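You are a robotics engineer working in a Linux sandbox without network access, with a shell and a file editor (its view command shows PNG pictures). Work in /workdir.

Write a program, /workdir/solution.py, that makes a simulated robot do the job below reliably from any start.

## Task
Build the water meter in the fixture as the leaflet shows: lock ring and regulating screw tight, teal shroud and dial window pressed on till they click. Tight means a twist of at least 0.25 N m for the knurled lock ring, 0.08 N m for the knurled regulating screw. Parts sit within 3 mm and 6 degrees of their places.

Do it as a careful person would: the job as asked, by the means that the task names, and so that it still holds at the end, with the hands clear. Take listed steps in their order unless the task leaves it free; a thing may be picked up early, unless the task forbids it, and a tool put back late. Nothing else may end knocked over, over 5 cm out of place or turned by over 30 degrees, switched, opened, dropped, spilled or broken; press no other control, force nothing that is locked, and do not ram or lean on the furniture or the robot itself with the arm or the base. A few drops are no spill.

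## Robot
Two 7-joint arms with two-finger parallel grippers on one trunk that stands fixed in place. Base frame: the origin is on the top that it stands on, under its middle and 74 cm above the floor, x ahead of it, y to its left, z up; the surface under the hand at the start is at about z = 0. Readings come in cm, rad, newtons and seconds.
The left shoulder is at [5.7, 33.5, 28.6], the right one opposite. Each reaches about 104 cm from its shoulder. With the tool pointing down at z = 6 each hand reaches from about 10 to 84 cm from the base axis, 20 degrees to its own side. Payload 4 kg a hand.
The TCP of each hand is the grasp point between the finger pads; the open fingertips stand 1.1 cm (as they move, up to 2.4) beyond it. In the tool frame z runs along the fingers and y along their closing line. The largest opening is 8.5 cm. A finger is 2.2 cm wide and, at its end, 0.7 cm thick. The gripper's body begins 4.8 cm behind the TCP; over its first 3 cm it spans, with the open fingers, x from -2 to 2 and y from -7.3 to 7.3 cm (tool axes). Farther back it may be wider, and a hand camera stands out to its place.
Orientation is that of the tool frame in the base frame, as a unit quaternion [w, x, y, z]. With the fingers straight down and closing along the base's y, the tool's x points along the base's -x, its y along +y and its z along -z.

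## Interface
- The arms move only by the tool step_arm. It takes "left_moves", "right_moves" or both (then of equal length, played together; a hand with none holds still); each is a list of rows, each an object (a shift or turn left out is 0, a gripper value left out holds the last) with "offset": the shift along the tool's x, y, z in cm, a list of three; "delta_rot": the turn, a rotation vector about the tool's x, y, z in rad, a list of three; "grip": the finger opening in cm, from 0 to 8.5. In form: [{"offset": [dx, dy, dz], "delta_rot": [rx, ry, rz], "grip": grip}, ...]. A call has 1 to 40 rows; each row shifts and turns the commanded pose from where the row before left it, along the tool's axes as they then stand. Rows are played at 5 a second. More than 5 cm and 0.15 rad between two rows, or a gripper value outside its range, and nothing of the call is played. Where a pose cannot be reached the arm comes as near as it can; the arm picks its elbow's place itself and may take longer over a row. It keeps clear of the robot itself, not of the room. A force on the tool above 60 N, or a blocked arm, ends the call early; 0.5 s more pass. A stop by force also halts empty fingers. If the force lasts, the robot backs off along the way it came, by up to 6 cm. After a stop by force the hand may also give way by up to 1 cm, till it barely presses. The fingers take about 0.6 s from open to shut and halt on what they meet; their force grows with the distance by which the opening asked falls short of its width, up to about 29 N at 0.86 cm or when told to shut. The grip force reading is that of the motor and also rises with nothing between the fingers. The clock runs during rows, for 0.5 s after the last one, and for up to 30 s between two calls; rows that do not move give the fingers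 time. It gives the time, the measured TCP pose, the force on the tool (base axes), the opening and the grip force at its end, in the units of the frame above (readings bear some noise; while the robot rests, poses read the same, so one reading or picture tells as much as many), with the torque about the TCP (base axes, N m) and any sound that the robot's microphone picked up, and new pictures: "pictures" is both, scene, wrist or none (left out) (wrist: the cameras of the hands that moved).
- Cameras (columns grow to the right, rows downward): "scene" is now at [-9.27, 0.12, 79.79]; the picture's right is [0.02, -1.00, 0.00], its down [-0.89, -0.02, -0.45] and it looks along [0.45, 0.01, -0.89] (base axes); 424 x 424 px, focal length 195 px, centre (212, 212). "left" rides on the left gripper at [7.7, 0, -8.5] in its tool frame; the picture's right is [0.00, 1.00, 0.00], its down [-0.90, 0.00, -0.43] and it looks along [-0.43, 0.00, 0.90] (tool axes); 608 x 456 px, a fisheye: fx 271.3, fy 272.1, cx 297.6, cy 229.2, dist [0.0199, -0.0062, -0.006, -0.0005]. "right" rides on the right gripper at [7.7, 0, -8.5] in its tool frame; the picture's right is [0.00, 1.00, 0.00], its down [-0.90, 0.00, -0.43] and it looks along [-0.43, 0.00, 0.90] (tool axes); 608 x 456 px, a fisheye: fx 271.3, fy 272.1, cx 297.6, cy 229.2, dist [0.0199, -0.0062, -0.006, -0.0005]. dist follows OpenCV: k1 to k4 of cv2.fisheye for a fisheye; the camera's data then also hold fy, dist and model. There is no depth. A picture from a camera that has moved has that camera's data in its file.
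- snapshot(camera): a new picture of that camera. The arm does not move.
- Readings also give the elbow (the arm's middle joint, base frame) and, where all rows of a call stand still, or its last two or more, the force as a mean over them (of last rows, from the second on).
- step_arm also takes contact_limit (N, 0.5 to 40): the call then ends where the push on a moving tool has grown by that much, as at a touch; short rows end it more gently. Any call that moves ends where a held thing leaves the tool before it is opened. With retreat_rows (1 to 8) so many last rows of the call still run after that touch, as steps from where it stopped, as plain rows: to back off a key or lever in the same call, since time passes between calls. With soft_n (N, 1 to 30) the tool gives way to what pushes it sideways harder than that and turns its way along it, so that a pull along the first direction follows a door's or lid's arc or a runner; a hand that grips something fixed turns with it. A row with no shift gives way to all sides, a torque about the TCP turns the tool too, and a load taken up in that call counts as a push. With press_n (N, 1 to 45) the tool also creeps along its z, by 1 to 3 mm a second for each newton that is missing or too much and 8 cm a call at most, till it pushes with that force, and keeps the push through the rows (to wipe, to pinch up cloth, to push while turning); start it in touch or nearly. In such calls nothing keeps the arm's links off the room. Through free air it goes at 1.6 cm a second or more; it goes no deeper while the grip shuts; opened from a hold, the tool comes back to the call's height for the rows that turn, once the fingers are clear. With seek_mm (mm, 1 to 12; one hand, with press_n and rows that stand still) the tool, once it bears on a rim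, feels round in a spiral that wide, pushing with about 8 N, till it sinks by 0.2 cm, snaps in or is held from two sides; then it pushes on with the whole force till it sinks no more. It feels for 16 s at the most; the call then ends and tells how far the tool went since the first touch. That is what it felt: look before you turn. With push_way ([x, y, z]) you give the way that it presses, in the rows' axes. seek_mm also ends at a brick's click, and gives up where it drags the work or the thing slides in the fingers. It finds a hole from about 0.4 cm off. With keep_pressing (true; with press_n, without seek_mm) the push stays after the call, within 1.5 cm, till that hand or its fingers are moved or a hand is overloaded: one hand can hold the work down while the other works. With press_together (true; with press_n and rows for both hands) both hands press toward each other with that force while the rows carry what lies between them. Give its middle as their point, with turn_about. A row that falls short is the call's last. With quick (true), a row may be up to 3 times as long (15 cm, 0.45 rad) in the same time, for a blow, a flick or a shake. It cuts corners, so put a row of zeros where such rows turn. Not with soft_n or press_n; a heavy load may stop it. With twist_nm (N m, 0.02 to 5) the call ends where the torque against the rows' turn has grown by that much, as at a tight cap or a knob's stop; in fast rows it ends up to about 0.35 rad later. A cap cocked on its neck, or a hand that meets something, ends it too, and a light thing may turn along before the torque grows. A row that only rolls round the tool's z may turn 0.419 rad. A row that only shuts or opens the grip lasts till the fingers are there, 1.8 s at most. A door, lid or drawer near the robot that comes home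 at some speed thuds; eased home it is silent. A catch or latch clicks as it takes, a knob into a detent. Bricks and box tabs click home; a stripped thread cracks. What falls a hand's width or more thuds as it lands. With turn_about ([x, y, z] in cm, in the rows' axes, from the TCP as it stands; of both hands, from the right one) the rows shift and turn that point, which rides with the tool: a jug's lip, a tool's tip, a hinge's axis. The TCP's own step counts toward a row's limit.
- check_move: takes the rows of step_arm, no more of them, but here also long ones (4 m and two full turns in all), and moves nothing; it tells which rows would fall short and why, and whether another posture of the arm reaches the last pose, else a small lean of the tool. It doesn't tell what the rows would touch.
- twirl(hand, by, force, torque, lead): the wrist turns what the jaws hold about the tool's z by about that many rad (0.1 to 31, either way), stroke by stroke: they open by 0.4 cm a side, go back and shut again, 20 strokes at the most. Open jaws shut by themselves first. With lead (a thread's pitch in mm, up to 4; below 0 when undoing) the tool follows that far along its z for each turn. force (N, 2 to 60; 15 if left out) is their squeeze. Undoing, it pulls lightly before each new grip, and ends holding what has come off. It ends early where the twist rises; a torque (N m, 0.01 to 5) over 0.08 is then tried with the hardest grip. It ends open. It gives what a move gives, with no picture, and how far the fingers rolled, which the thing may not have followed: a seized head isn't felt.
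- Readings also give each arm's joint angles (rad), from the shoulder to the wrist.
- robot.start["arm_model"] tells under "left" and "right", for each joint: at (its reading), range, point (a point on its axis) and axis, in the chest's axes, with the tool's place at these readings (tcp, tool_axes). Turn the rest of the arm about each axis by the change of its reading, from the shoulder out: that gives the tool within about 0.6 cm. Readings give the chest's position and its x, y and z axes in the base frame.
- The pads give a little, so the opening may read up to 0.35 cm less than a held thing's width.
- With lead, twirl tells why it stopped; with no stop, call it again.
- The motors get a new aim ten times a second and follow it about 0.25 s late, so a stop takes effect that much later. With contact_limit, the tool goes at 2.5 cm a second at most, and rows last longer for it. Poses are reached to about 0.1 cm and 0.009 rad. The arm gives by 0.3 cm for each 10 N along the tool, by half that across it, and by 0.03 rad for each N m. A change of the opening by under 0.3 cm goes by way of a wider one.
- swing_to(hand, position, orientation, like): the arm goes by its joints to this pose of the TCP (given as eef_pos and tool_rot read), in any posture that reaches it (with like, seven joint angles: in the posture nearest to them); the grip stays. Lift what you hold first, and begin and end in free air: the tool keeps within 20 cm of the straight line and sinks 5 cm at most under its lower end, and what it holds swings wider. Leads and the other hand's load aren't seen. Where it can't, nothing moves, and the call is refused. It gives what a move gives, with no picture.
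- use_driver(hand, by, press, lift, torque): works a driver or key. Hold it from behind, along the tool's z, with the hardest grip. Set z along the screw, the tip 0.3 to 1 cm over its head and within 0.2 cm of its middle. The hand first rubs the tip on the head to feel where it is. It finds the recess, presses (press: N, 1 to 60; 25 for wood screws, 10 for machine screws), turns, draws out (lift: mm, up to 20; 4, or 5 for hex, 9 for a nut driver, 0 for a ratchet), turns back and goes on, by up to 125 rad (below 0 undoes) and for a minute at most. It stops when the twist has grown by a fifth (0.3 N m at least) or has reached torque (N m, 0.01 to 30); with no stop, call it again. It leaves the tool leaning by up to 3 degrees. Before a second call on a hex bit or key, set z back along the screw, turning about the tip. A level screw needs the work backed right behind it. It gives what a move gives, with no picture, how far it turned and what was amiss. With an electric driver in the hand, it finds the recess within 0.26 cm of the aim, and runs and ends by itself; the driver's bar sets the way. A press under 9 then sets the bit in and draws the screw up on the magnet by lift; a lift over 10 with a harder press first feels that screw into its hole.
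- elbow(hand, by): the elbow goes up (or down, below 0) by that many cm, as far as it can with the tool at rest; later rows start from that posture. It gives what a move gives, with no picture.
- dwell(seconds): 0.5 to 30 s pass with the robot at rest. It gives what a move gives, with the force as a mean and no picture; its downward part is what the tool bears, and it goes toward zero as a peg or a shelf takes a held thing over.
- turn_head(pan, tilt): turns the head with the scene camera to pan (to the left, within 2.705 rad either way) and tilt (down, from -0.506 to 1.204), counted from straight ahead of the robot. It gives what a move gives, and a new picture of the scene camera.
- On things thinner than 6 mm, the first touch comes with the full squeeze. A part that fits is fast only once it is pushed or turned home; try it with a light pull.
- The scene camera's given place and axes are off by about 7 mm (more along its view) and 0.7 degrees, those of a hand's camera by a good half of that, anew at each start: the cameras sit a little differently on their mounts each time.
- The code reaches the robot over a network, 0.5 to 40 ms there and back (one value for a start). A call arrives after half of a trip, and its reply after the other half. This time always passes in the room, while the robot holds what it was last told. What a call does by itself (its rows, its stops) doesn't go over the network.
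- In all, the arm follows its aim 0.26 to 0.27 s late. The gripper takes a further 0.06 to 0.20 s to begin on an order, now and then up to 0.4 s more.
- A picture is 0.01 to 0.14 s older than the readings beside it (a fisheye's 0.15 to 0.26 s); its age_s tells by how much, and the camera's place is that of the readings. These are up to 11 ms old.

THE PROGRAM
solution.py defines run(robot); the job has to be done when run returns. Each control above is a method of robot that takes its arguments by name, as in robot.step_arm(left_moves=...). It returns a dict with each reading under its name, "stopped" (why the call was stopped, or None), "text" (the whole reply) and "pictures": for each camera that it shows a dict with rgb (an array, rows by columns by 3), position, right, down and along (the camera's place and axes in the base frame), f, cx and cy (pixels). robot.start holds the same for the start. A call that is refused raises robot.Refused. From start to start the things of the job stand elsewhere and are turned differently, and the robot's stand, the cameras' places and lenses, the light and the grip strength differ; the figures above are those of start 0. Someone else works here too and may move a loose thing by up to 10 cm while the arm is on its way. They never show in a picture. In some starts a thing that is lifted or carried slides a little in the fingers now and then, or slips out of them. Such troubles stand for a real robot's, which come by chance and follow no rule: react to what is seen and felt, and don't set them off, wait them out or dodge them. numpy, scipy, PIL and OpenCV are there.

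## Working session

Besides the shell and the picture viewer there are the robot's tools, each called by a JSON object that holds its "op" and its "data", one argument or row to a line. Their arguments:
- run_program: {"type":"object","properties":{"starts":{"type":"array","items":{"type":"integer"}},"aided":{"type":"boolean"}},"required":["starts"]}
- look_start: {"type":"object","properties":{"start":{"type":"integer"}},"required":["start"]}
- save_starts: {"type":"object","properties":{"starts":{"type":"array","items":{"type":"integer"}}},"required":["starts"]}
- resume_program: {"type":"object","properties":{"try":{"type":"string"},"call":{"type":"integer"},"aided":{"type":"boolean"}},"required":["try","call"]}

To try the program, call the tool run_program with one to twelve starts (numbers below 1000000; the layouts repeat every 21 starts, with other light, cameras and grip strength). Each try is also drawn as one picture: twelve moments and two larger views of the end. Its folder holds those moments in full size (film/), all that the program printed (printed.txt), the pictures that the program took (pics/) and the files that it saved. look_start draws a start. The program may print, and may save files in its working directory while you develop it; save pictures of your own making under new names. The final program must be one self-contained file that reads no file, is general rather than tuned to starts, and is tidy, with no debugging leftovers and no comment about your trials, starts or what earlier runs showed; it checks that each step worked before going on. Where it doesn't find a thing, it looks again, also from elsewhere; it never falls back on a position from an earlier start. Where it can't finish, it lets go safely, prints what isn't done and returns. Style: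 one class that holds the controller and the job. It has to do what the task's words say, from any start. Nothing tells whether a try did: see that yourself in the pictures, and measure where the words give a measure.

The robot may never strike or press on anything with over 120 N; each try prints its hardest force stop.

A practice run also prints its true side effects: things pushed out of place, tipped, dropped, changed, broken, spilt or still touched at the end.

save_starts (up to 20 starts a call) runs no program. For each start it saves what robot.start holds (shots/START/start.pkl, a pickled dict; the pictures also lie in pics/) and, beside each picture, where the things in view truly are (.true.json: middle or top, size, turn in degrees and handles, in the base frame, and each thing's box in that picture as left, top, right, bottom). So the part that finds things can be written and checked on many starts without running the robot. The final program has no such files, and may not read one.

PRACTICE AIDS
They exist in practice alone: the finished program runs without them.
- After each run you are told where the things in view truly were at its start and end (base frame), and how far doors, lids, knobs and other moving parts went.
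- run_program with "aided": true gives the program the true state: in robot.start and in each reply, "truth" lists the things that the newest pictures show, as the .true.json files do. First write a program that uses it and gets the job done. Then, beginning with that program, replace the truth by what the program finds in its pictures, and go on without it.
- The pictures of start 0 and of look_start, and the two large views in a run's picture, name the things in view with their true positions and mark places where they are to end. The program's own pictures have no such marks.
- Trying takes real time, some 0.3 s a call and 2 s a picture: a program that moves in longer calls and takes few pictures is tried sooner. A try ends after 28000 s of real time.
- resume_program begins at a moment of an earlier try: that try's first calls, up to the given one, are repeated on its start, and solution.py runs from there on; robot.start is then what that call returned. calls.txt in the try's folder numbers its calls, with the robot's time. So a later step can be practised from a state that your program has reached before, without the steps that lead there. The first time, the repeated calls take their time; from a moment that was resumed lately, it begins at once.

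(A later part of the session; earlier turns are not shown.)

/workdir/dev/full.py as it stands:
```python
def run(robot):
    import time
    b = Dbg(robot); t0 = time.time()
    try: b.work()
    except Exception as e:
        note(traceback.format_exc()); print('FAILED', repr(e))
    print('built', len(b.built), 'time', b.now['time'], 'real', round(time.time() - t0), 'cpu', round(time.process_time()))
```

{"op": "run_program", "data": {
  "starts": [63,66,67,68,77,79],
  "aided": true
}}

```text
start 63: the program ran to its end; ended at 2239 s after 1108 calls; force stops 0; side effects: none; picture: runs/038_start63/film.png
truly, at the start (base frame, cm): brass meter body middle [22.0, 31.8, 1.8], turned -113.0 degrees; blue strainer ring middle [35.0, 18.9, 0.9], turned -53.0 degrees; black measuring chamber middle [34.9, 26.6, 0.9], turned -83.0 degrees; white impeller middle [35.3, 34.0, 1.4], turned -101.0 degrees; orange chamber cover middle [42.7, 17.8, 0.7], turned -93.0 degrees; red seal ring middle [41.9, 33.6, 1.0], turned -99.0 degrees; brass sealing plate middle [19.2, -11.2, 0.7], turned -78.0 degrees; steel shield ring middle [22.2, -22.2, 0.5], turned -79.0 degrees; dial register middle [37.7, -4.0, 1.6], turned -96.0 degrees; knurled lock ring middle [33.4, -31.2, 1.1], turned -78.0 degrees; teal shroud middle [30.9, -12.1, 1.4], turned -93.0 degrees; white dial window middle [49.2, -12.1, 0.7], turned -64.0 degrees; knurled regulating screw middle [42.0, -24.0, 1.8], turned -90.0 degrees; leaflet middle [57.7, 18.2, 13.3], turned -91.0 degrees
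truly, at the end (base frame, cm): 
Trying again: the fingers did not get the strainer.
Trying again: tossed chamber 5/10.
Trying again: the fingers did not get the chamber.
Trying again: the fingers did not get the chamber.
Trying again: the fingers did not get the chamber.
Trying again: the fingers did not get the chamber.
Trying again: the fingers did not get the chamber.
Trying again: the fingers did not get the chamber.
Trying again: the fingers did not get the chamber.
Trying again: the chamber did not come up with the hand.
Trying again: the fingers did not get the chamber.
Trying again: the fingers did not get the chamber.
Trying again: the fingers did not get the chamber.
Trying again: the left hand did not get where it should (stopped in row 22 (left hand): the arm was blocked (u
Trying again: the fingers did not get the chamber.
Stopped: the chamber could not be put in. Not built in: chamber, impeller, cover, seal, plate, shield, lock, r
built 2 time 2238.9 real 2136 cpu 532

start 66: the program ran to its end; ended at 3681 s after 1938 calls; force stops 4, the hardest at 66 N; side effects: none; picture: runs/038_start66/film.png
truly, at the start (base frame, cm): brass meter body middle [21.9, 27.8, 1.8], turned -58.0 degrees; blue strainer ring middle [45.4, 8.3, 0.9], turned -74.0 degrees; black measuring chamber middle [33.5, 26.8, 0.9], turned -95.0 degrees; white impeller middle [45.6, 27.7, 1.4], turned -111.0 degrees; orange chamber cover middle [43.8, 19.4, 0.7], turned -67.0 degrees; red seal ring middle [41.3, 38.0, 0.6], turned -86.0 degrees; brass sealing plate middle [15.1, -1.9, 0.7], turned -99.0 degrees; steel shield ring middle [16.0, -19.4, 0.5], turned -83.0 degrees; dial register middle [36.6, -5.1, 1.6], turned -93.0 degrees; knurled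 lock ring middle [25.2, -31.5, 1.1], turned -55.0 degrees; teal shroud middle [31.9, -19.7, 1.4], turned -51.0 degrees; white dial window middle [44.4, -5.9, 0.7], turned -103.0 degrees; knurled regulating screw middle [42.0, -24.0, 1.8], turned -90.0 degrees; leaflet middle [61.1, 1.3, 13.3], turned -93.0 degrees
truly, at the end (base frame, cm): brass meter body middle [27.4, 4.9, 2.8], turned -90.0 degrees; dial register middle [27.4, 5.0, 6.8], turned -87.0 degrees; knurled lock ring middle [27.4, 4.9, 5.0], turned -17.0 degrees; teal shroud middle [27.4, 4.9, 7.5], turned -17.0 degrees; white dial window middle [27.4, 4.9, 9.2], turned 156.0 degrees; knurled regulating screw middle [27.4, 11.0, 4.6], turned 95.0 degrees
Trying again: tossed body 3/10.
Trying again: tossed impeller 2/12.
Trying again: tossed cover 5/7.
Trying again: tossed seal 2/14.
Trying again: tossed plate 4/7.
Trying again: tossed lock 13/15.
Trying again: no arm gets there.
Trying again: the fingers met something on their way to the lock.
Trying again: the left hand did not get where it should (stopped in row 18 (left hand): the force on the tool 
While looking for the lock: the left hand did not get where it should (stopped in row 1 (left hand): the force
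While looking for the lock: the right hand did not get where it should (stopped in row 3 (right hand): the arm
While looking for the lock: the left hand did not get where it should (stopped in row 6 (left hand): the force
While looking for the lock: the left hand did not get where it should (stopped in row 8 (right hand): the arm 
While looking for the lock: the left hand did not get where it should (out of reach).
Trying again: the left hand did not get where it should (out of reach).
Trying again: no arm gets there.
While looking for the lock: the right hand did not get where it should (stopped in row 2 (right hand): the arm
Trying again: the fingers did not get the lock.
Trying again: the left hand did not get where it should (stopped in row 8 (left hand): the held thing left the
Trying again: tossed shroud 2/11.
Trying again: the window is not where it was.
Trying again: tossed screw 12/15.
Trying again: no arm gets there.
The meter is built.
built 13 time 3681.4 real 3757 cpu 790

start 67: the program ran to its end; ended at 2212 s after 1286 calls; force stops 0; side effects: none; picture: runs/038_start67/film.png
truly, at the start (base frame, cm): brass meter body middle [22.4, 29.1, 1.8], turned -53.0 degrees; blue strainer ring middle [35.4, 15.7, 0.9], turned -75.0 degrees; black measuring chamber middle [35.4, 28.6, 0.9], turned -112.0 degrees; white impeller middle [42.2, 24.5, 1.4], turned -103.0 degrees; orange chamber cover middle [42.1, 11.7, 0.7], turned -81.0 degrees; red seal ring middle [41.8, 38.6, 0.6], turned -96.0 degrees; brass sealing plate middle [23.4, -10.6, 0.7], turned -114.0 degrees; steel shield ring middle [16.0, -13.9, 0.5], turned -96.0 degrees; dial register middle [31.9, -12.0, 1.6], turned -83.0 degrees; knurled lock ring middle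 [29.8, -29.1, 1.1], turned -116.0 degrees; teal shroud middle [32.6, -20.1, 1.4], turned -83.0 degrees; white dial window middle [39.8, -10.6, 0.7], turned -83.0 degrees; knurled regulating screw middle [42.0, -24.0, 1.8], turned -90.0 degrees; leaflet middle [59.1, 5.4, 13.3], turned -99.0 degrees
truly, at the end (base frame, cm): brass meter body middle [27.5, 4.9, 2.8], turned -89.0 degrees; dial register middle [27.5, 4.9, 6.8], turned -88.0 degrees; knurled lock ring middle [27.5, 4.9, 5.0], turned -180.0 degrees; teal shroud middle [27.5, 4.9, 7.5], turned -54.0 degrees; white dial window middle [27.5, 4.9, 9.2], turned -52.0 degrees; knurled regulating screw middle [46.8, -6.0, 0.9], turned 130.0 degrees
Trying again: tossed strainer 3/7.
Trying again: the fingers did not get the strainer.
Trying again: tossed impeller 1/11.
Trying again: tossed cover 3/8.
Trying again: tossed seal 7/15.
Trying again: the seal has shifted between the fingers.
Trying again: the seal did not come up with the hand.
Trying again: tossed lock 8/14.
Trying again: tossed screw 8/15.
Trying again: no arm gets there.
Trying again: no arm gets there.
Trying again: no arm gets there.
Trying again: no arm gets there.
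Trying again: no arm gets there.
Trying again: no arm gets there.
Trying again: no arm gets there.
Trying again: no arm gets there.
Trying again: no arm gets there.
Trying again: no arm gets there.
Trying again: no arm gets there.
Trying again: no arm gets there.
Trying again: no arm gets there.
Trying again: no arm gets there.
Trying again: no arm gets there.
Stopped: the screw could not be put in. Not built in: screw.
built 12 time 2212.3 real 2133 cpu 412

start 68: the program ran to its end; ended at 1915 s after 877 calls; force stops 0; side effects: none; picture: runs/038_start68/film.png
truly, at the start (base frame, cm): brass meter body middle [10.3, 10.4, 1.8], turned -84.0 degrees; blue strainer ring middle [33.6, 7.3, 0.9], turned -65.0 degrees; black measuring chamber middle [18.6, 10.0, 0.9], turned -117.0 degrees; white impeller middle [23.0, 30.5, 1.4], turned -52.0 degrees; orange chamber cover middle [27.7, 17.8, 0.7], turned -85.0 degrees; red seal ring middle [37.8, 28.7, 0.6], turned -103.0 degrees; brass sealing plate middle [7.4, -8.2, 0.7], turned -78.0 degrees; steel shield ring middle [13.2, -24.6, 0.5], turned -59.0 degrees; dial register middle [22.6, -19.4, 1.6], turned -100.0 degrees; knurled lock ring middle [26.7, -40.3, 1.1], turned -100.0 degrees; teal shroud middle [32.5, -25.2, 1.4], turned -91.0 degrees; white dial window middle [32.9, -14.5, 0.7], turned -118.0 degrees; knurled regulating screw middle [37.0, -34.0, 1.8], turned -90.0 degrees; leaflet middle [55.9, -0.1, 13.3], turned -87.0 degrees
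truly, at the end (base frame, cm): brass meter body middle [22.5, -5.1, 2.8], turned -90.0 degrees; blue strainer ring middle [22.5, -5.1, 2.4], turned -84.0 degrees; black measuring chamber middle [22.5, -5.0, 2.4], turned -130.0 degrees; white impeller middle [22.1, -4.3, 3.6], turned -129.0 degrees; orange chamber cover middle [27.7, 17.8, 0.7], turned -85.0 degrees; red seal ring middle [37.8, 28.7, 0.6], turned -103.0 degrees; brass sealing plate middle [7.4, -8.2, 0.7], turned -78.0 degrees; steel shield ring middle [13.2, -24.6, 0.5], turned -59.0 degrees; dial register middle [22.6, -19.4, 1.6], turned -100.0 degrees; knurled lock ring middle [26.7, -40.3, 1.1], turned -100.0 degrees; teal shroud middle [32.5, -25.2, 1.4], turned -91.0 degrees; white dial window middle [32.9, -14.5, 0.7], turned -118.0 degrees; knurled regulating screw middle [37.0, -34.0, 1.8], turned -90.0 degrees
Trying again: tossed body 7/9.
Trying again: tossed impeller 13/14.
Trying again: no arm gets there.
Trying again: no arm gets there.
Trying again: no arm gets there.
Trying again: no arm gets there.
Trying again: the fingers did not get the impeller.
Trying again: the fingers did not get the impeller.
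Trying again: no arm gets there.
Trying again: the fingers did not get the impeller.
Trying again: no arm gets there.
Trying again: no arm gets there.
Trying again: no arm gets there.
Trying again: the fingers did not get the impeller.
Trying again: no arm gets there.
Trying again: no arm gets there.
Trying again: no arm gets there.
Stopped: the impeller could not be put in. Not built in: impeller, cover, seal, plate, shield, lock, register,
built 3 time 1915.5 real 2245 cpu 769

start 77: the program ran to its end; ended at 1801 s after 826 calls; force stops 0; side effects: none; picture: runs/038_start77/film.png
truly, at the start (base frame, cm): brass meter body middle [38.9, -20.4, 1.8], turned -39.0 degrees; blue strainer ring middle [35.7, -4.1, 0.9], turned 11.0 degrees; black measuring chamber middle [23.2, -9.6, 0.9], turned -24.0 degrees; white impeller middle [18.0, -0.2, 1.4], turned -11.0 degrees; orange chamber cover middle [35.4, 8.1, 0.7], turned 7.0 degrees; red seal ring middle [19.6, 7.5, 1.0], turned -28.0 degrees; brass sealing plate middle [62.2, -18.5, 0.7], turned 22.0 degrees; steel shield ring middle [75.0, -11.8, 0.5], turned -13.0 degrees; dial register middle [66.6, -9.9, 1.6], turned -29.0 degrees; knurled lock ring middle [84.5, -14.2, 1.1], turned 17.0 degrees; teal shroud middle [72.0, -1.3, 1.4], turned -8.0 degrees; white dial window middle [65.2, 6.7, 0.7], turned 1.0 degrees; knurled regulating screw middle [79.0, 7.0, 1.8], turned 0.0 degrees; leaflet middle [56.8, 21.9, 13.3], turned 1.0 degrees
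truly, at the end (base frame, cm): brass meter body middle [50.0, -7.6, 2.8], turned 0.0 degrees; blue strainer ring middle [50.0, -7.6, 2.4], turned 10.0 degrees; black measuring chamber middle [50.0, -7.7, 2.4], turned -46.0 degrees; white impeller middle [50.0, -7.7, 3.2], turned -47.0 degrees; orange chamber cover middle [35.4, 8.1, 0.7], turned 7.0 degrees; red seal ring middle [19.6, 7.5, 1.0], turned -28.0 degrees; brass sealing plate middle [62.2, -18.5, 0.7], turned 22.0 degrees; steel shield ring middle [75.0, -11.8, 0.5], turned -13.0 degrees; dial register middle [66.6, -9.9, 1.6], turned -29.0 degrees; knurled lock ring middle [84.5, -14.2, 1.1], turned 17.0 degrees; teal shroud middle [72.0, -1.3, 1.4], turned -8.0 degrees; white dial window middle [65.2, 6.7, 0.7], turned 1.0 degrees; knurled regulating screw middle [79.0, 7.0, 1.8], turned 0.0 degrees; leaflet middle [56.8, 21.9, 13.3], turned 1.0 degrees
Trying again: tossed impeller 12/13.
Trying again: the fingers did not get the impeller.
Trying again: no arm gets there.
Trying again: no arm gets there.
Trying again: the fingers did not get the impeller.
Trying again: the fingers did not get the impeller.
Trying again: the fingers did not get the impeller.
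Trying again: no arm gets there.
Trying again: the fingers did not get the impeller.
Trying again: the fingers did not get the impeller.
Trying again: the fingers did not get the impeller.
Trying again: no arm gets there.
Trying again: no arm gets there.
Trying again: the fingers did not get the impeller.
Trying again: no arm gets there.
Trying again: the fingers did not get the impeller.
Stopped: the impeller could not be put in. Not built in: impeller, cover, seal, plate, shield, lock, register,
built 3 time 1801.0 real 2102 cpu 723

start 79: the program ran to its end; ended at 2432 s after 1758 calls; force stops 0; side effects: none; picture: runs/038_start79/film.png
truly, at the start (base frame, cm): brass meter body middle [24.2, -16.7, 1.8], turned 16.0 degrees; blue strainer ring middle [31.5, 2.3, 0.9], turned -26.0 degrees; black measuring chamber middle [27.5, -7.4, 0.9], turned 19.0 degrees; white impeller middle [20.6, -0.6, 1.4], turned 17.0 degrees; orange chamber cover middle [42.9, 5.6, 0.7], turned -9.0 degrees; red seal ring middle [24.7, 10.2, 0.6], turned -14.0 degrees; brass sealing plate middle [66.7, -18.7, 0.7], turned -13.0 degrees; steel shield ring middle [75.2, -17.1, 0.5], turned -17.0 degrees; dial register middle [53.0, 8.0, 1.6], turned 40.0 degrees; knurled lock ring middle [83.2, -17.8, 1.1], turned -4.0 degrees; teal shroud middle [66.2, -2.7, 1.4], turned 9.0 degrees; white dial window middle [67.0, 8.6, 0.7], turned 27.0 degrees; knurled regulating screw middle [79.0, 7.0, 1.8], turned 0.0 degrees; leaflet middle [58.2, 24.2, 13.3], turned 1.0 degrees
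truly, at the end (base frame, cm): brass meter body middle [49.9, -7.5, 2.8], turned 1.0 degrees; dial register middle [50.0, -7.5, 6.8], turned 1.0 degrees; knurled lock ring middle [49.9, -7.5, 5.0], turned 10.0 degrees; teal shroud middle [49.9, -7.5, 7.5], turned 52.0 degrees; white dial window middle [49.9, -7.5, 9.2], turned -4.0 degrees; knurled regulating screw middle [79.0, 7.0, 1.8], turned 0.0 degrees; leaflet middle [58.2, 24.2, 13.3], turned 1.0 degrees
Trying again: tossed body 12/12.
Trying again: the fingers did not get the strainer.
Trying again: tossed impeller 4/13.
Trying again: tossed cover 7/7.
Trying again: tossed register 2/8.
Trying again: tossed shroud 3/8.
Trying again: the screw is not where it was.
Trying again: the fingers met something on their way to the screw.
Trying again: the fingers met something on their way to the screw.
Trying again: the fingers met something on their way to the screw.
Trying again: the fingers met something on their way to the screw.
Trying again: the fingers met something on their way to the screw.
Trying again: the fingers met something on their way to the screw.
Trying again: the fingers met something on their way to the screw.
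Trying again: the fingers met something on their way to the screw.
Trying again: the fingers met something on their way to the screw.
Trying again: the fingers met something on their way to the screw.
Trying again: the fingers met something on their way to the screw.
Trying again: the fingers met something on their way to the screw.
Trying again: the fingers met something on their way to the screw.
Trying again: the fingers met something on their way to the screw.
Trying again: the fingers met something on their way to the screw.
Stopped: the screw could not be put in. Not built in: screw.
built 12 time 2432.1 real 2427 cpu 406
```

```bash
cd /workdir; ls; ls dev; wc -l dev/core.py dev/dbg.py dev/full.py dev/x4.py; ls runs | tail -20
```

```text
dev
layouts.txt
pics
runs
shots
solution.py
start0
ba.py
ba2.py
ba3.py
ba4.py
bag.py
base.py
bias.py
cal0.pkl
core.py
core_v1.py
core_v2.py
core_v3.py
core_v4pre.py
d1.py
dbg.py
e1.py
ed.py
full.py
m36.py
m37.py
m38.py
mosaic.py
off.py
ov.py
r1.py
r2.py
r3.py
r4.py
r5.py
r6.py
r7.py
radii.py
rec.py
rect.py
rz.py
sc.py
sc2.py
show.sh
st1.py
st2.py
st3.py
t1.py
t2.py
t3.py
t4.py
t5.py
t6.py
t7.py
t8.py
t9.py
u1.py
u2.py
u3.py
u4.py
u5.py
u6.py
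u7.py
u8.py
u9.py
v1.py
x1.py
x2.py
x3.py
x4.py
  1720 dev/core.py
    67 dev/dbg.py
     7 dev/full.py
    20 dev/x4.py
  1814 total
035_start57
035_start58
036_start22
036_start44
036_start46
036_start48
036_start51
036_start55
036_start56
036_start57
037_start64
037_start65
037_start70
037_start76
038_start63
038_start66
038_start67
038_start68
038_start77
038_start79
```

```bash
cd /workdir; sed -n 1,520p dev/core.py
```

```text
"""Builds the dial water meter in its fixture, step by step as the leaflet shows.

Lengths are in cm, angles in rad, forces in N. A pose is (position, rotation matrix) in the
base frame. A part's own frame has its origin at the middle of its underside and z along its axis.
"""
import re
from functools import lru_cache
from itertools import chain, islice
from types import SimpleNamespace as Record

import cv2
import numpy as np
from scipy import fft
from scipy.ndimage import gaussian_filter1d
from scipy.optimize import least_squares
from scipy.spatial import ConvexHull
from scipy.spatial.transform import Rotation

UP, ORIGIN, LEVEL = np.array([0.0, 0.0, 1.0]), np.zeros(3), np.eye(3)
HANDS = ("left", "right")
INWARD = {"left": -1, "right": 1}  # which way round each arm swings toward the other

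UPPER_ARM, FOREARM, HAND_LENGTH = 42.1, 31.4, 31.0
HOVER, LIFT = 5.0, 2.5
WORK_AREA = (51, 31)  # how far from the fixture parts are looked for, along and across it
ELBOW_ROOM = 38.5  # how far behind the fixture an elbow may go
CAMERA_IN_TOOL = (7.7, 0.0, -8.5)
CAMERA_PLACE = (0.0, -3.3, -11.0)  # the same place, from the TCP, in the camera's own axes
LEAFLET, LEAFLET_LEAN = (42.0, 29.7), np.radians(26)
MAT = np.array([110, 132, 114], np.float32)  # pictures are scaled so that the mat has this colour

# How far the fingertips stand beyond the TCP, by opening.
TIP_REACH = ((0, 1, 2, 3, 4, 5, 6, 7, 8.5), (2.41, 2.43, 2.41, 2.35, 2.26, 2.1, 1.9, 1.62, 1.1))

# The fixture: half sizes and height of its plate, and the corners of one of its four posts.
PLATE = (9.46, 4.46, 1.0)
POST = [(u, v, z) for u in (2.81, 4.61)
        for v, z in ((1.26, 1.0), (2.39, 1.0), (2.39, 3.25), (1.6, 3.25), (1.26, 2.75))]

# Red and blue against green, on a log scale.
TINTS = {"mat": (-0.17, -0.14), "plain": (0, -0.02), "brass": (0.13, -0.45), "orange": (0.48, -0.52),
         "red": (0.36, -0.08), "blue": (-0.19, 0.14), "teal": (-0.45, 0.0)}


def part(colour, rings, height, width, tip, entry, stop, seat, radius=None, face=None):
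    """rings: its shape, each (inner radius, outer radius, bottom, top), the highest last;
    width, tip: where the fingers hold it, and how high their tips then stand over its underside;
    entry, stop, seat: the heights of its underside where it first may meet the meter, where the
    hand can take it no lower, and when it is built in; radius, face: its widest face and that one's height."""
    widest = max(rings[::-1], key=lambda each: each[1])
    return Record(colour=colour, rings=rings, height=height, width=width, tip=tip, entry=entry, stop=stop, seat=seat,
                  bore=widest[0], radius=radius or widest[1], face=face or widest[3])


PARTS = {
    "body": part("brass", [(0, 2.99, 0.1, 0.5), (2.27, 2.99, 0.5, 2.4), (2.76, 2.99, 2.4, 3.55)],
                 3.6, 6.05, 1.9, 3.25, 1.0, 1.0),
    "strainer": part("blue", [(1.95, 2.18, 0.05, 1.74)],
                     1.8, 4.4, 1.47, 3.4, 3.1, 1.5),
    "chamber": part("black", [(0, 1.88, 0.1, 0.28), (0, 0.32, 0.28, 0.34), (1.63, 1.88, 0.28, 1.72)],
                    1.8, 3.8, 1.45, 3.3, 3.0, 1.5),
    "impeller": part("plain", [(0, 0.4, 0.05, 1.75), (0, 0.47, 1.75, 2.7)],
                     2.8, 1.0, 1.8, 3.3, 1.8, 1.8, radius=1.5, face=0.9),
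    "cover": part("orange", [(0.62, 1.6, 0.05, 0.35), (0.62, 1.92, 0.35, 0.5), (0.62, 0.98, 0.5, 1.44)],
                  1.5, 2.0, 0.7, 4.6, 3.0, 3.0),
    "seal": part("red", [(2.3, 2.6, 0, 0.3)],
                 0.3, 5.2, -0.15, 4.6, 4.6, 3.4, face=0.15),
    "plate": part("brass", [(1.15, 2.57, 0.1, 0.28), (1.15, 1.36, 0.28, 1.05), (0, 1.36, 1.05, 1.2)],
                  1.3, 2.75, 0.55, 4.6, 3.7, 3.7),
    "shield": part("white", [(1.47, 2.04, 0.05, 0.9)],
                   1.0, 4.1, 0.55, 5.0, 4.05, 4.0),
    "lock": part("brass", [(2.17, 2.65, 0.05, 0.75), (2.17, 3.0, 0.75, 2.0)],
                 2.1, 6.0, 1.0, 5.0, 4.45, 4.0),
    "register": part("white", [(0, 2.0, 0.05, 0.92), (0, 2.53, 0.92, 3.06)],
                     3.2, 5.1, 1.8, 6.1, 5.2, 5.2),
    "shroud": part("teal", [(2.65, 2.97, 0.05, 2.35), (2.32, 2.97, 2.35, 2.7)],
                   2.8, 6.0, 1.2, 8.4, 6.3, 6.1),
    "window": part("white", [(2.26, 2.28, 0.05, 0.48), (2.38, 2.93, 0.48, 1.29)],
                   1.3, 5.8, 0.55, 8.9, 8.65, 8.53),
    "screw": part("brass", [(0, 0.38, 0.05, 0.54), (0, 0.85, 0.54, 1.63)],
                  1.7, 1.7, 0.8, 4.3, 4.1, 3.7),
}
RESTS = {"seal": 0.6, "screw": 0.9}  # these two are laid out on a rail and in a holder
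RAIL, HOLDER = (4.3, 1.4, 0.8), (2.7, 1.4, 0.9)  # their half sizes and heights
BOSS_PLACE = np.array([-6.1, 0, 0])  # the screw's boss on the body
SEAL_RADIUS = 2.45
THREADED, SNAPPED, EITHER_WAY_UP = ("lock", "screw"), ("shroud", "window"), ("strainer", "seal", "shield")
SWEEPS = {"lock": 1.2, "screw": 0.6}  # half a stroke; at the screw a wider one would swing the fingers against the meter
# Shifts along and across the fixture, and turns, to try where a part catches.
NUDGES = [(0, 0, 0), (0.07, 0, 0.02), (-0.07, 0, -0.02), (0, 0.08, 0), (0, -0.08, 0), (0.1, 0.1, -0.04), (-0.1, -0.1, 0.04)]

# How far a first guess may be off in its three shifts and three turns.
SLIDING, SEATED, TUMBLED = (0.5, 0.5, 0, 0, 0, 0), (0.1, 0.1, 0.1, 0.01, 0.01, 0), (0.3, 0.3, 0.3, 0.2, 0.2, 0.2)


def spin(rotvec):
    return Rotation.from_rotvec(rotvec).as_matrix()


def rotvec(matrix):
    return Rotation.from_matrix(matrix).as_rotvec()


def pointing_down(yaw, lean=0.0):
    """The tool's axes, its camera looking toward yaw; lean > 0 swings the fingers that way."""
    return spin(yaw * UP) @ spin([0, -lean, 0]) @ np.diag([-1.0, 1.0, -1.0])


def tip_reach(width):
    return float(np.interp(width, *TIP_REACH))


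def wrap(angle):
    return (angle + np.pi) % (2 * np.pi) - np.pi


def tilt_of(axes):
    return float(np.arccos(np.clip(axes[2, 2], -1, 1)))


def yaw_of(axes):
    return float(np.arctan2(-axes[0, 1], axes[1, 1]))


def backed(pose, by):
    """The tool's pose drawn back along its fingers."""
    return pose[0] - by * pose[1][:, 2], pose[1]


def apart(one, other):
    """The distance between places as seen from above."""
    return np.linalg.norm((one - other)[..., :2], axis=-1)


def scattered(place, axes, step):
    """A pose and six more on a level circle around it."""
    return [(place, axes)] + [(place + step * spin(turn * np.pi / 3 * UP)[:, 0], axes) for turn in range(6)]


def tint(rgb):
    """Red and blue against green, whatever the brightness."""
    light = np.log(rgb + 8)
    return light[..., ::2] - light[..., 1:2]


def likeness(rgb, colour, spread):
    return np.exp(-((tint(rgb) - tint(np.array(colour, np.float32))) ** 2).sum(-1) / spread ** 2)


def ring(inner, outer, bottom, top, place=ORIGIN, axes=LEVEL):
    return Record(round=True, place=place, axes=axes, low=np.array([inner or -outer, bottom]), high=np.array([outer, top]))


def block(x, y, top, bottom=0.0, place=ORIGIN, axes=LEVEL):
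    return Record(round=False, place=np.array(place), axes=axes, low=np.array([-x, -y, bottom]), high=np.array([x, y, top]))


# A shape is a list of rings and blocks.
SHAPES = {name: [ring(*each) for each in PARTS[name].rings] for name in PARTS}
SHAPES.update(cup=list(SHAPES["body"]), boss=[ring(0.48, 0.85, 2.8, 3.3)], head=[ring(0, 0.82, 1.62, 1.66)],
              rail=[block(*RAIL)], holder=[block(*HOLDER)],
              fixture=[block(*PLATE)] + [block(0.9, 0.56, 3.25, 1.0, (u, v, 0)) for u in (-3.71, 3.71) for v in (-1.82, 1.82)])
SHAPES["body"] += [ring(0, 1.2, 2.9, 8.5, 2 * UP, spin([0, side * np.pi / 2, 0])) for side in (-1, 1)]
SHAPES["body"] += [ring(0.48, 0.85, 2.8, 3.3, BOSS_PLACE)]
SHAPES["impeller"] += [block(1.45, 0.09, 1.1, 0.15, axes=spin(turn * np.pi / 3 * UP)) for turn in range(3)]


def placed(shape, place, axes):
    return [Record(**{**vars(piece), "place": place + axes @ piece.place, "axes": axes @ piece.axes}) for piece in shape]


def distance(shape, points):
    """How far points lie outside a shape; below 0 they are inside it."""
    least = np.full(points.shape[:-1], np.inf)
    for piece in shape:
        local = (points - piece.place) @ piece.axes
        if piece.round:
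            local = np.stack([np.hypot(local[..., 0], local[..., 1]), local[..., 2]], -1)
        beyond = np.maximum(piece.low - local, local - piece.high)
        least = np.minimum(least, np.sqrt((np.maximum(beyond, 0) ** 2).sum(-1)) + np.minimum(beyond.max(-1), 0))
    return least


def circle(count):
    angles = np.linspace(0, 2 * np.pi, int(count), endpoint=False)
    return np.c_[np.cos(angles), np.sin(angles), 0 * angles]


@lru_cache(None)
def skin(name, step=0.2):
    """Points all over a shape's surface."""
    found = []
    for piece in SHAPES[name]:
        steps = [np.linspace(low, high, int((high - low) / step) + 2) for low, high in zip(piece.low, piece.high)]
        grid = np.stack(np.meshgrid(*steps), -1).reshape(-1, len(steps))
        grid = grid[((grid == piece.low) | (grid == piece.high)).any(1)]
        if piece.round:
            grid = np.vstack([radius * circle(7 * radius / step + 1) + height * UP for radius, height in grid if radius >= 0])
        found.append(grid @ piece.axes.T + piece.place)
    return np.vstack(found)


@lru_cache(None)
def corners(name):
    """Points and tangents along a shape's outward edges."""
    points, tangents = [], []
    for piece in SHAPES[name]:
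        lines = []
        for radius, height in ((r, z) for r in (piece.low[0], piece.high[0]) for z in (piece.low[-1], piece.high[-1])):
            if piece.round and radius > 0:
                ways = circle(20 + 20 * radius)
                lines.append((radius * ways + height * UP, np.cross(UP, ways)))
            elif not piece.round:
                spoke = np.linspace(0.5, 0.93, 5)[:, None] * (radius, 0, 0) + height * UP
                lines += [(spoke + (0, y, 0), np.tile(LEVEL[0], (5, 1))) for y in (piece.low[1], piece.high[1])]
        for local, along in lines:
            at, across, up = local @ piece.axes.T + piece.place, np.cross(along, UP) @ piece.axes.T, piece.axes[:, 2]
            inside = sum(distance(SHAPES[name], at + 0.03 * (a * across + b * up)) < 0 for a in (-1, 1) for b in (-1, 1))
            points.append(at[inside == 1])
            tangents.append(along[inside == 1] @ piece.axes.T)
    return np.vstack(points), np.vstack(tangents)


def outline(name, eye, around=()):
    """Points and tangents on the edges and flanks of a shape, but for those that it or things around it hide."""
    points, tangents = ([each] for each in corners(name))
    for piece in (piece for piece in SHAPES[name] if piece.round):
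        (x, y, z), (radius, top) = (eye - piece.place) @ piece.axes, piece.high
        heights = np.arange(piece.low[1] + 0.1, top - 0.05, 0.25 / max(np.sin(np.arctan2(np.hypot(x, y), z)), 0.2))
        for side in (-1, 1):
            angle = np.arctan2(y, x) + side * np.arccos(radius / max(np.hypot(x, y), radius))
            points.append(((radius * np.cos(angle), radius * np.sin(angle), 0) + heights[:, None] * UP) @ piece.axes.T + piece.place)
            tangents.append(np.tile(piece.axes[:, 2], (len(heights), 1)))
    points, tangents = np.vstack(points), np.vstack(tangents)
    ways = (eye - points) / np.linalg.norm(eye - points, axis=1, keepdims=True)
    sights = points[:, None] + (0.08 + np.arange(0.2, 2.8, 0.1)[:, None] ** 2) * ways[:, None]
    free = distance([*SHAPES[name], *around], sights).min(1) > -0.01
    return points[free], tangents[free]


def attitudes(name, step):
    """The ways a part may lie, about a step apart."""
    if name == "body":
        return [spin(yaw * UP) @ spin([0, pitch, 0]) @ spin([roll, 0, 0]) for yaw in np.arange(0, np.pi, 0.6 * step)
                for pitch in ((0, -0.2, 0.2) if step < 0.4 else (0,))
                for roll in np.radians((0, -20, 20, -50, 50, -90, 90, 180))]
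    tilts = np.linspace(0, np.pi, 2 * int(np.pi / 2 / step) + 1)
    return [spin(tilt * way) @ spin((np.arctan2(way[1], way[0]) + turn) * UP)
            for tilt in (tilts[tilts < 1.6] if name in EITHER_WAY_UP else tilts)
            for way in circle(2 * np.pi * np.sin(tilt) / step + 1)
            for turn in ((0, np.pi / 6) if name == "impeller" else (0,))]


def hand_balls(opening):
    """The hand as balls in the tool's frame: their middles and their radii."""
    gap, tip = opening / 2, tip_reach(opening)
    balls = np.array([(x, side * y, z, radius) for side in (-1, 1) for x, y, z, radius in (
        *((x, gap + y, tip - 0.1, 0.12) for x in (-1, 0, 1) for y in (0.1, 0.6)),
        (-0.75, gap + 0.35, tip - 0.5, 0.4), (0.75, gap + 0.35, tip - 0.5, 0.4),
        (-0.45, gap + 0.75, tip - 1.3, 0.7), (0.45, gap + 0.75, tip - 1.3, 0.7),
        (0, gap + 1.0, tip - 3.0, 1.2), (0, gap + 1.3, tip - 5.0, 1.8), (0, 5.2, -6.5, 2.2), (0, 1.5, -6.8, 2.4))]
        + [(0, 0, -z, 4.8) for z in range(10, 34, 4)] + [(*CAMERA_IN_TOOL, 3.2)])
    return balls[:, :3], balls[:, 3]


def clearance(shape, pose, opening):
    """The least gap between a shape and the hand at a pose, or at each of several places."""
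    middles, radii = hand_balls(opening)
    return (distance(shape, pose[0][..., None, :] + middles @ pose[1].T) - radii).min(-1)


def stance(name, place, axes, opening):
    """How best to set down a part that has this pose in the hand, if need be not quite upright or not quite on the mat.

    Gives what that costs, the turn by which the tool then leans and the height of the TCP."""
    up = axes[:, 2] * (-1 if name in EITHER_WAY_UP and axes[2, 2] > 0 else 1)
    way, whole = np.cross(up, UP), np.arccos(np.clip(-up[2], -1, 1))
    leans = min(whole, 1.2) * np.linspace(1, 0, 12)
    turns = Rotation.from_rotvec(-leans[:, None] * way / (np.linalg.norm(way) + 1e-9)).as_matrix()
    (middles, radii), downs = hand_balls(opening), turns[:, 2].T
    part_depth = (skin(name, 0.4) @ (axes.T @ downs)).max(0) + place @ downs
    hand_depth = (middles @ downs + radii[:, None]).max(0) + 0.05
    costs = 15 * (whole - leans) + 4 * leans + 10 * np.maximum(hand_depth - part_depth, 0)
    best = costs.argmin()
    return costs[best], turns[best], max(part_depth[best], hand_depth[best])


def flattened(points, eye, height):
    """Where the lines of sight through points meet a level plane."""
    return eye[:2] + (points - eye)[..., :2] * (eye[2] - height) / (eye[2] - points[..., 2:])


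def splat(cells, size, weights=None):
    """A square image that sums up what falls into each of its cells."""
    cells = np.round(cells).astype(int)
    inside = ((cells >= 0) & (cells < size)).all(1)
    sums = np.bincount(cells[inside] @ (size, 1), None if weights is None else weights[inside], size * size)
    return sums.reshape(size, size).astype(np.float32)


def widened(mask, cells):
    return cv2.dilate(np.minimum(mask, 1), np.ones((2 * int(cells) + 1,) * 2))


class Trouble(Exception):
    """A step did not work out."""


class MeterBuilder:
    def __init__(self, robot):
        self.robot = robot
        self.now = robot.start
        self.aim = {hand: self.pose(hand) for hand in HANDS}
        self.mount = {camera: np.zeros(6) for camera in HANDS + ("scene",)}
        self.fixture = self.leaflet = self.bench = self.meter = self.boss = self.active = self.hold = self.step = None
        self.loose, self.stands, self.built, self.heard = {}, {}, [], []

    def log(self, *words):
        pass

    # ------------------------------------------------------------------ moving

    def call(self, control, **arguments):
        """Gives the robot an order, keeps its readings and what it heard, and returns why it stopped."""
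        try:
            self.now = getattr(self.robot, control)(**arguments)
        except self.robot.Refused as refusal:
            raise Trouble(f"the robot refused an order ({refusal})") from refusal
        self.heard += re.findall(r"snap|click|pop", " ".join(re.findall(r"heard:.*", self.now["text"])))
        return self.now["stopped"]

    def pose(self, hand):
        w, x, y, z = self.now[hand + "_tool_rot"]
        return np.array(self.now[hand + "_eef_pos"], float), Rotation.from_quat([x, y, z, w]).as_matrix()

    def width(self, hand):
        return self.now[hand + "_width"]

    def rows(self, start, goals, stride):
        """The rows that lead from a pose along straight lines through the goal poses."""
        rows, (place, axes) = [], start
        for goal_place, goal_axes in goals:
            shift, turn = goal_place - place, rotvec(axes.T @ goal_axes)
            count = int(np.ceil(max(np.linalg.norm(shift) / stride, np.linalg.norm(turn) / 0.14, 0.1)))
            for i in range(count):
                offset = (axes @ spin(turn * i / count)).T @ shift / count
                rows.append({"offset": offset.tolist(), "delta_rot": (turn / count).tolist()})
            place, axes = goal_place, goal_axes
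        return rows

    def play(self, hand, rows, **options):
        return self.call("step_arm", **{hand + "_moves": rows}, **options)

    def move(self, hand, *goals, stride=4.0, **options):
        """Goes through the goal poses; returns why the move was stopped, or None."""
        rows, stopped = self.rows(self.aim[hand], goals, stride), None
        while rows and not stopped:
            stopped, rows = self.play(hand, rows[:40], **options), rows[40:]
        place, axes = self.pose(hand)
        miss, twist = place - goals[-1][0], rotvec(axes @ goals[-1][1].T)
        if stopped or np.linalg.norm(miss) > 0.5 or np.linalg.norm(twist) > 0.04:
            self.aim[hand] = place, axes
        else:
            self.aim[hand] = goals[-1][0] + 0.4 * miss, spin(0.3 * twist) @ goals[-1][1]
        self.log("move", hand, goals[-1][0], "miss", miss, twist * 100, "F", self.now[hand + "_force"], stopped)
        return stopped

    def grip(self, hand, width):
        self.play(hand, [{"grip": float(np.clip(width, 0, 8.5))}])

    # ------------------------------------------------------------------ pictures

    def view(self, camera, picture):
        """A picture with its camera's model and, for a hand's camera, the state of that hand."""
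        view = Record(camera=camera, rgb=picture["rgb"].astype(np.float32), f=picture["f"],
                      fy=picture.get("fy", picture["f"]), centre=np.array([picture["cx"], picture["cy"]]),
                      dist=picture.get("dist"), given_place=np.array(picture["position"], float),
                      given_axes=np.array([picture[k] for k in ("right", "down", "along")], float).T)
        view.mat, pixels = MAT, view.rgb[::4, ::4].reshape(-1, 3)
        for spread in (0.17, 0.1):
            view.mat = np.median(np.vstack([pixels[likeness(pixels, view.mat, spread) > 0.5], view.mat]), axis=0)
        if camera in HANDS:
            view.tool, view.opening = self.pose(camera), self.width(camera)
            view.given_place = view.tool[0] + view.given_axes @ CAMERA_PLACE
        return view

    def look(self, camera):
        """A new picture, taken once the arm has come to rest."""
        self.call("dwell", seconds=0.5)
        return self.view(camera, self.robot.snapshot(camera=camera)["pictures"][camera])

    def eye(self, view, mount=None):
        mount = self.mount[view.camera] if mount is None else mount
        return view.given_place + view.given_axes @ mount[:3], view.given_axes @ spin(mount[3:])

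    def project(self, view, points, mount=None):
        place, axes = self.eye(view, mount)
        local = (points - place) @ axes
        radius = np.maximum(np.hypot(local[..., 0], local[..., 1]), 1e-9)
        angle = np.arctan2(radius, local[..., 2])
        if view.dist is None:
            spread = np.tan(np.minimum(angle, 1.4))
        else:
            spread = angle * (1 + angle ** 2 * np.polyval(view.dist[::-1], np.minimum(angle, 1.3) ** 2))
        return view.centre + local[..., :2] * (spread / radius)[..., None] * (view.f, view.fy)

    @staticmethod
    def sample(image, pixels):
        pixels = pixels.astype(np.float32)
        return cv2.remap(image, pixels[..., 0], pixels[..., 1], cv2.INTER_LINEAR)

    def in_sight(self, view, points):
        """Which points lie inside the picture and aren't hidden by the camera's own fingers."""
        pixels = self.project(view, points)
        height, width = view.rgb.shape[:2]
        seen = ((pixels > 5) & (pixels < (width - 6, height - 6))).all(-1)
        if view.camera in HANDS:
            seen &= np.linalg.norm(pixels - view.centre, axis=-1) < 285
            place, axes = view.tool
            eye, local = (self.eye(view)[0] - place) @ axes, (points - place) @ axes
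            tip, gap = tip_reach(view.opening), view.opening / 2
            for side in (-1, 1):
                for near, far, front, half in ((gap - 0.04, gap + 0.8, tip + 0.08, 1.2),
                                               (gap + 0.3, gap + 1.6, tip - 0.55, 1.2),
                                               (0.0, 7.3, -4.6, 2.2),
                                               (gap - 0.6, gap + 3.0, tip - 3.6, 1.9)):
                    low, high = (-half, min(side * near, side * far), -9), (half, max(side * near, side * far), front)
                    ends = (np.array([low, high]) - eye) / (local - eye + 1e-9)[..., None, :]
                    seen &= ends.min(-2).max(-1) > np.minimum(ends.max(-2).min(-1), 1)
        return seen

    # ------------------------------------------------------------------ finding things

    def ground(self, views, centre, half, pitch, height):
        """A map of a level square, each place taken from the views that look down on it most steeply."""
        def grid(count, step):
            steps = (np.arange(count) - (count - 1) / 2) * step
            return np.stack(np.broadcast_arrays(centre[0] + steps[:, None], centre[1] + steps, height), -1)

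        count = int(half / pitch / 2)
        coarse, image, total = grid(count, 4 * pitch), 1e-9 * MAT, 1e-9
        for view in views:
            way = self.eye(view)[0] - coarse
            seen = cv2.erode(self.in_sight(view, coarse).astype(np.float32), np.ones((2, 2)))
            weight = seen * np.maximum(way[..., 2] / np.linalg.norm(way, axis=2), 0.45) ** 12
            pixels, weight = (cv2.resize(a.astype(np.float32), None, fx=4, fy=4)
                              for a in (self.project(view, coarse), weight))
            image, total = image + weight[..., None] * self.sample(view.rgb, pixels) * MAT / view.mat, total + weight
        image, seen = (image / total[..., None]).astype(np.float32), (total > 2e-5).astype(np.float32)
        sparse = image[::4, ::4]
        bare = (likeness(sparse, MAT, 0.1) * seen[::4, ::4])[..., None]
        shade = cv2.GaussianBlur(np.dstack([sparse / MAT * bare, bare]), (0, 0), 1.2 / pitch) + 0.02
        image /= cv2.resize(shade[..., :3] / shade[..., 3:], None, fx=4, fy=4)
        return Record(points=grid(4 * count, pitch), rgb=image, seen=seen, pitch=pitch, mat=likeness(image, MAT, 0.14))

    @staticmethod
    def average(ground, layer, mask):
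        """The mean of a map's layer under a mask, for every place of the mask."""
        mask = mask.astype(np.float32)
        total = cv2.filter2D(layer.astype(np.float32) * ground.seen, -1, mask, borderType=cv2.BORDER_CONSTANT)
        seen = cv2.filter2D(ground.seen, -1, np.abs(mask), borderType=cv2.BORDER_CONSTANT)
        return total / np.maximum(seen, 0.7 * np.abs(mask).sum())

    def search(self, ground, pattern, size, yaws):
        """Slides and turns a pattern of (layer, mask) pairs over a map; gives the best score and its pose."""
        steps = np.arange(-int(size / ground.pitch), int(size / ground.pitch) + 1) * ground.pitch
        x, y = np.meshgrid(steps, steps, indexing="ij")
        found = []
        for yaw in yaws:
            pairs = pattern(x * np.cos(yaw) + y * np.sin(yaw), y * np.cos(yaw) - x * np.sin(yaw))
            score = np.prod([np.maximum(self.average(ground, *pair), 0) for pair in pairs], axis=0)
            best = np.unravel_index(score.argmax(), score.shape)
            found.append((float(score[best]), (ground.points[best] * (1, 1, 0), spin(yaw * UP))))
        return max(found, key=lambda each: each[0])

    @staticmethod
    def coloured(ground, colour):
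        """How surely each place of a map has a colour."""
        shade, light = tint(ground.rgb), ground.rgb.max(2) / MAT[1]
        odds = {name: np.exp(-50 * ((shade - np.float32(each)) ** 2).sum(2).clip(0, 1.2)) for name, each in TINTS.items()}
        share = odds.get(colour, odds["plain"]) / sum(odds.values())
        if colour == "black":
            return share * np.clip(2.5 - 3 * light, 0, 1)
        return share * np.clip(3 * light - 2.4, 0, 1) if colour == "white" else share

    @staticmethod
    def grain(ground):
        """The cosine and sine of twice the direction across a map's edges; near 0 where there are none."""
        light = cv2.GaussianBlur(np.log(ground.rgb + 8), (0, 0), 0.8)
        dx, dy = (np.gradient(light, ground.pitch, axis=axis) for axis in (0, 1))
        strength = (dx ** 2 + dy ** 2).sum(2) + 0.15
        return (dx ** 2 - dy ** 2).sum(2) / strength, 2 * (dx * dy).sum(2) / strength

    def round_score(self, ground, name):
        """How well each place of a map suits the middle of a part's widest face."""
        part = PARTS[name]
        inner, outer = part.bore, part.radius
        steps = np.arange(-int((outer + 2) / ground.pitch), int((outer + 2) / ground.pitch) + 1) * ground.pitch
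        radius, angle = np.hypot(steps[:, None], steps), np.arctan2(steps, steps[:, None])
        ways, colour = self.grain(ground), self.coloured(ground, part.colour)

        def within(layer, low, high):
            return self.average(ground, layer, (radius >= low) & (radius < high))

        def circling(low, high):
            """1 where the edges in this band run round the middle, -1 where they are spokes."""
            band = (radius >= low) & (radius < high)
            return sum(self.average(ground, way, band * turn(2 * angle)) for way, turn in zip(ways, (np.cos, np.sin))) * 2 / np.pi

        if name == "impeller":
            terms = [-1.5 * circling(0.7, 1.4), 1.5 * within(colour, 0, 1.2), 3 * within(ground.mat, 1.8, 2.3) - 1.4]
        elif name == "seal":
            terms = [2 * within(colour, 2.2, 2.7), within(1 - colour, 0, 1.8), within(1 - colour, 3.0, 3.5)]
        else:
            hollow = inner > 1.4 and name not in ("body", "chamber")
            terms = [circling(outer - 0.12, outer + 0.12), within(colour, inner * hollow, outer - 0.05),
                     1.6 * within(1 - colour, outer + 0.3, outer + 0.9)]
            terms += [1.5 * within(1 - colour, 0, inner - 0.3), 1.3 * circling(inner - 0.12, inner + 0.12)] if hollow else []
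        return np.prod(np.clip(terms + [2.5 * within(ground.mat, outer + 0.6, outer + 2)], 0, 1), axis=0)
```

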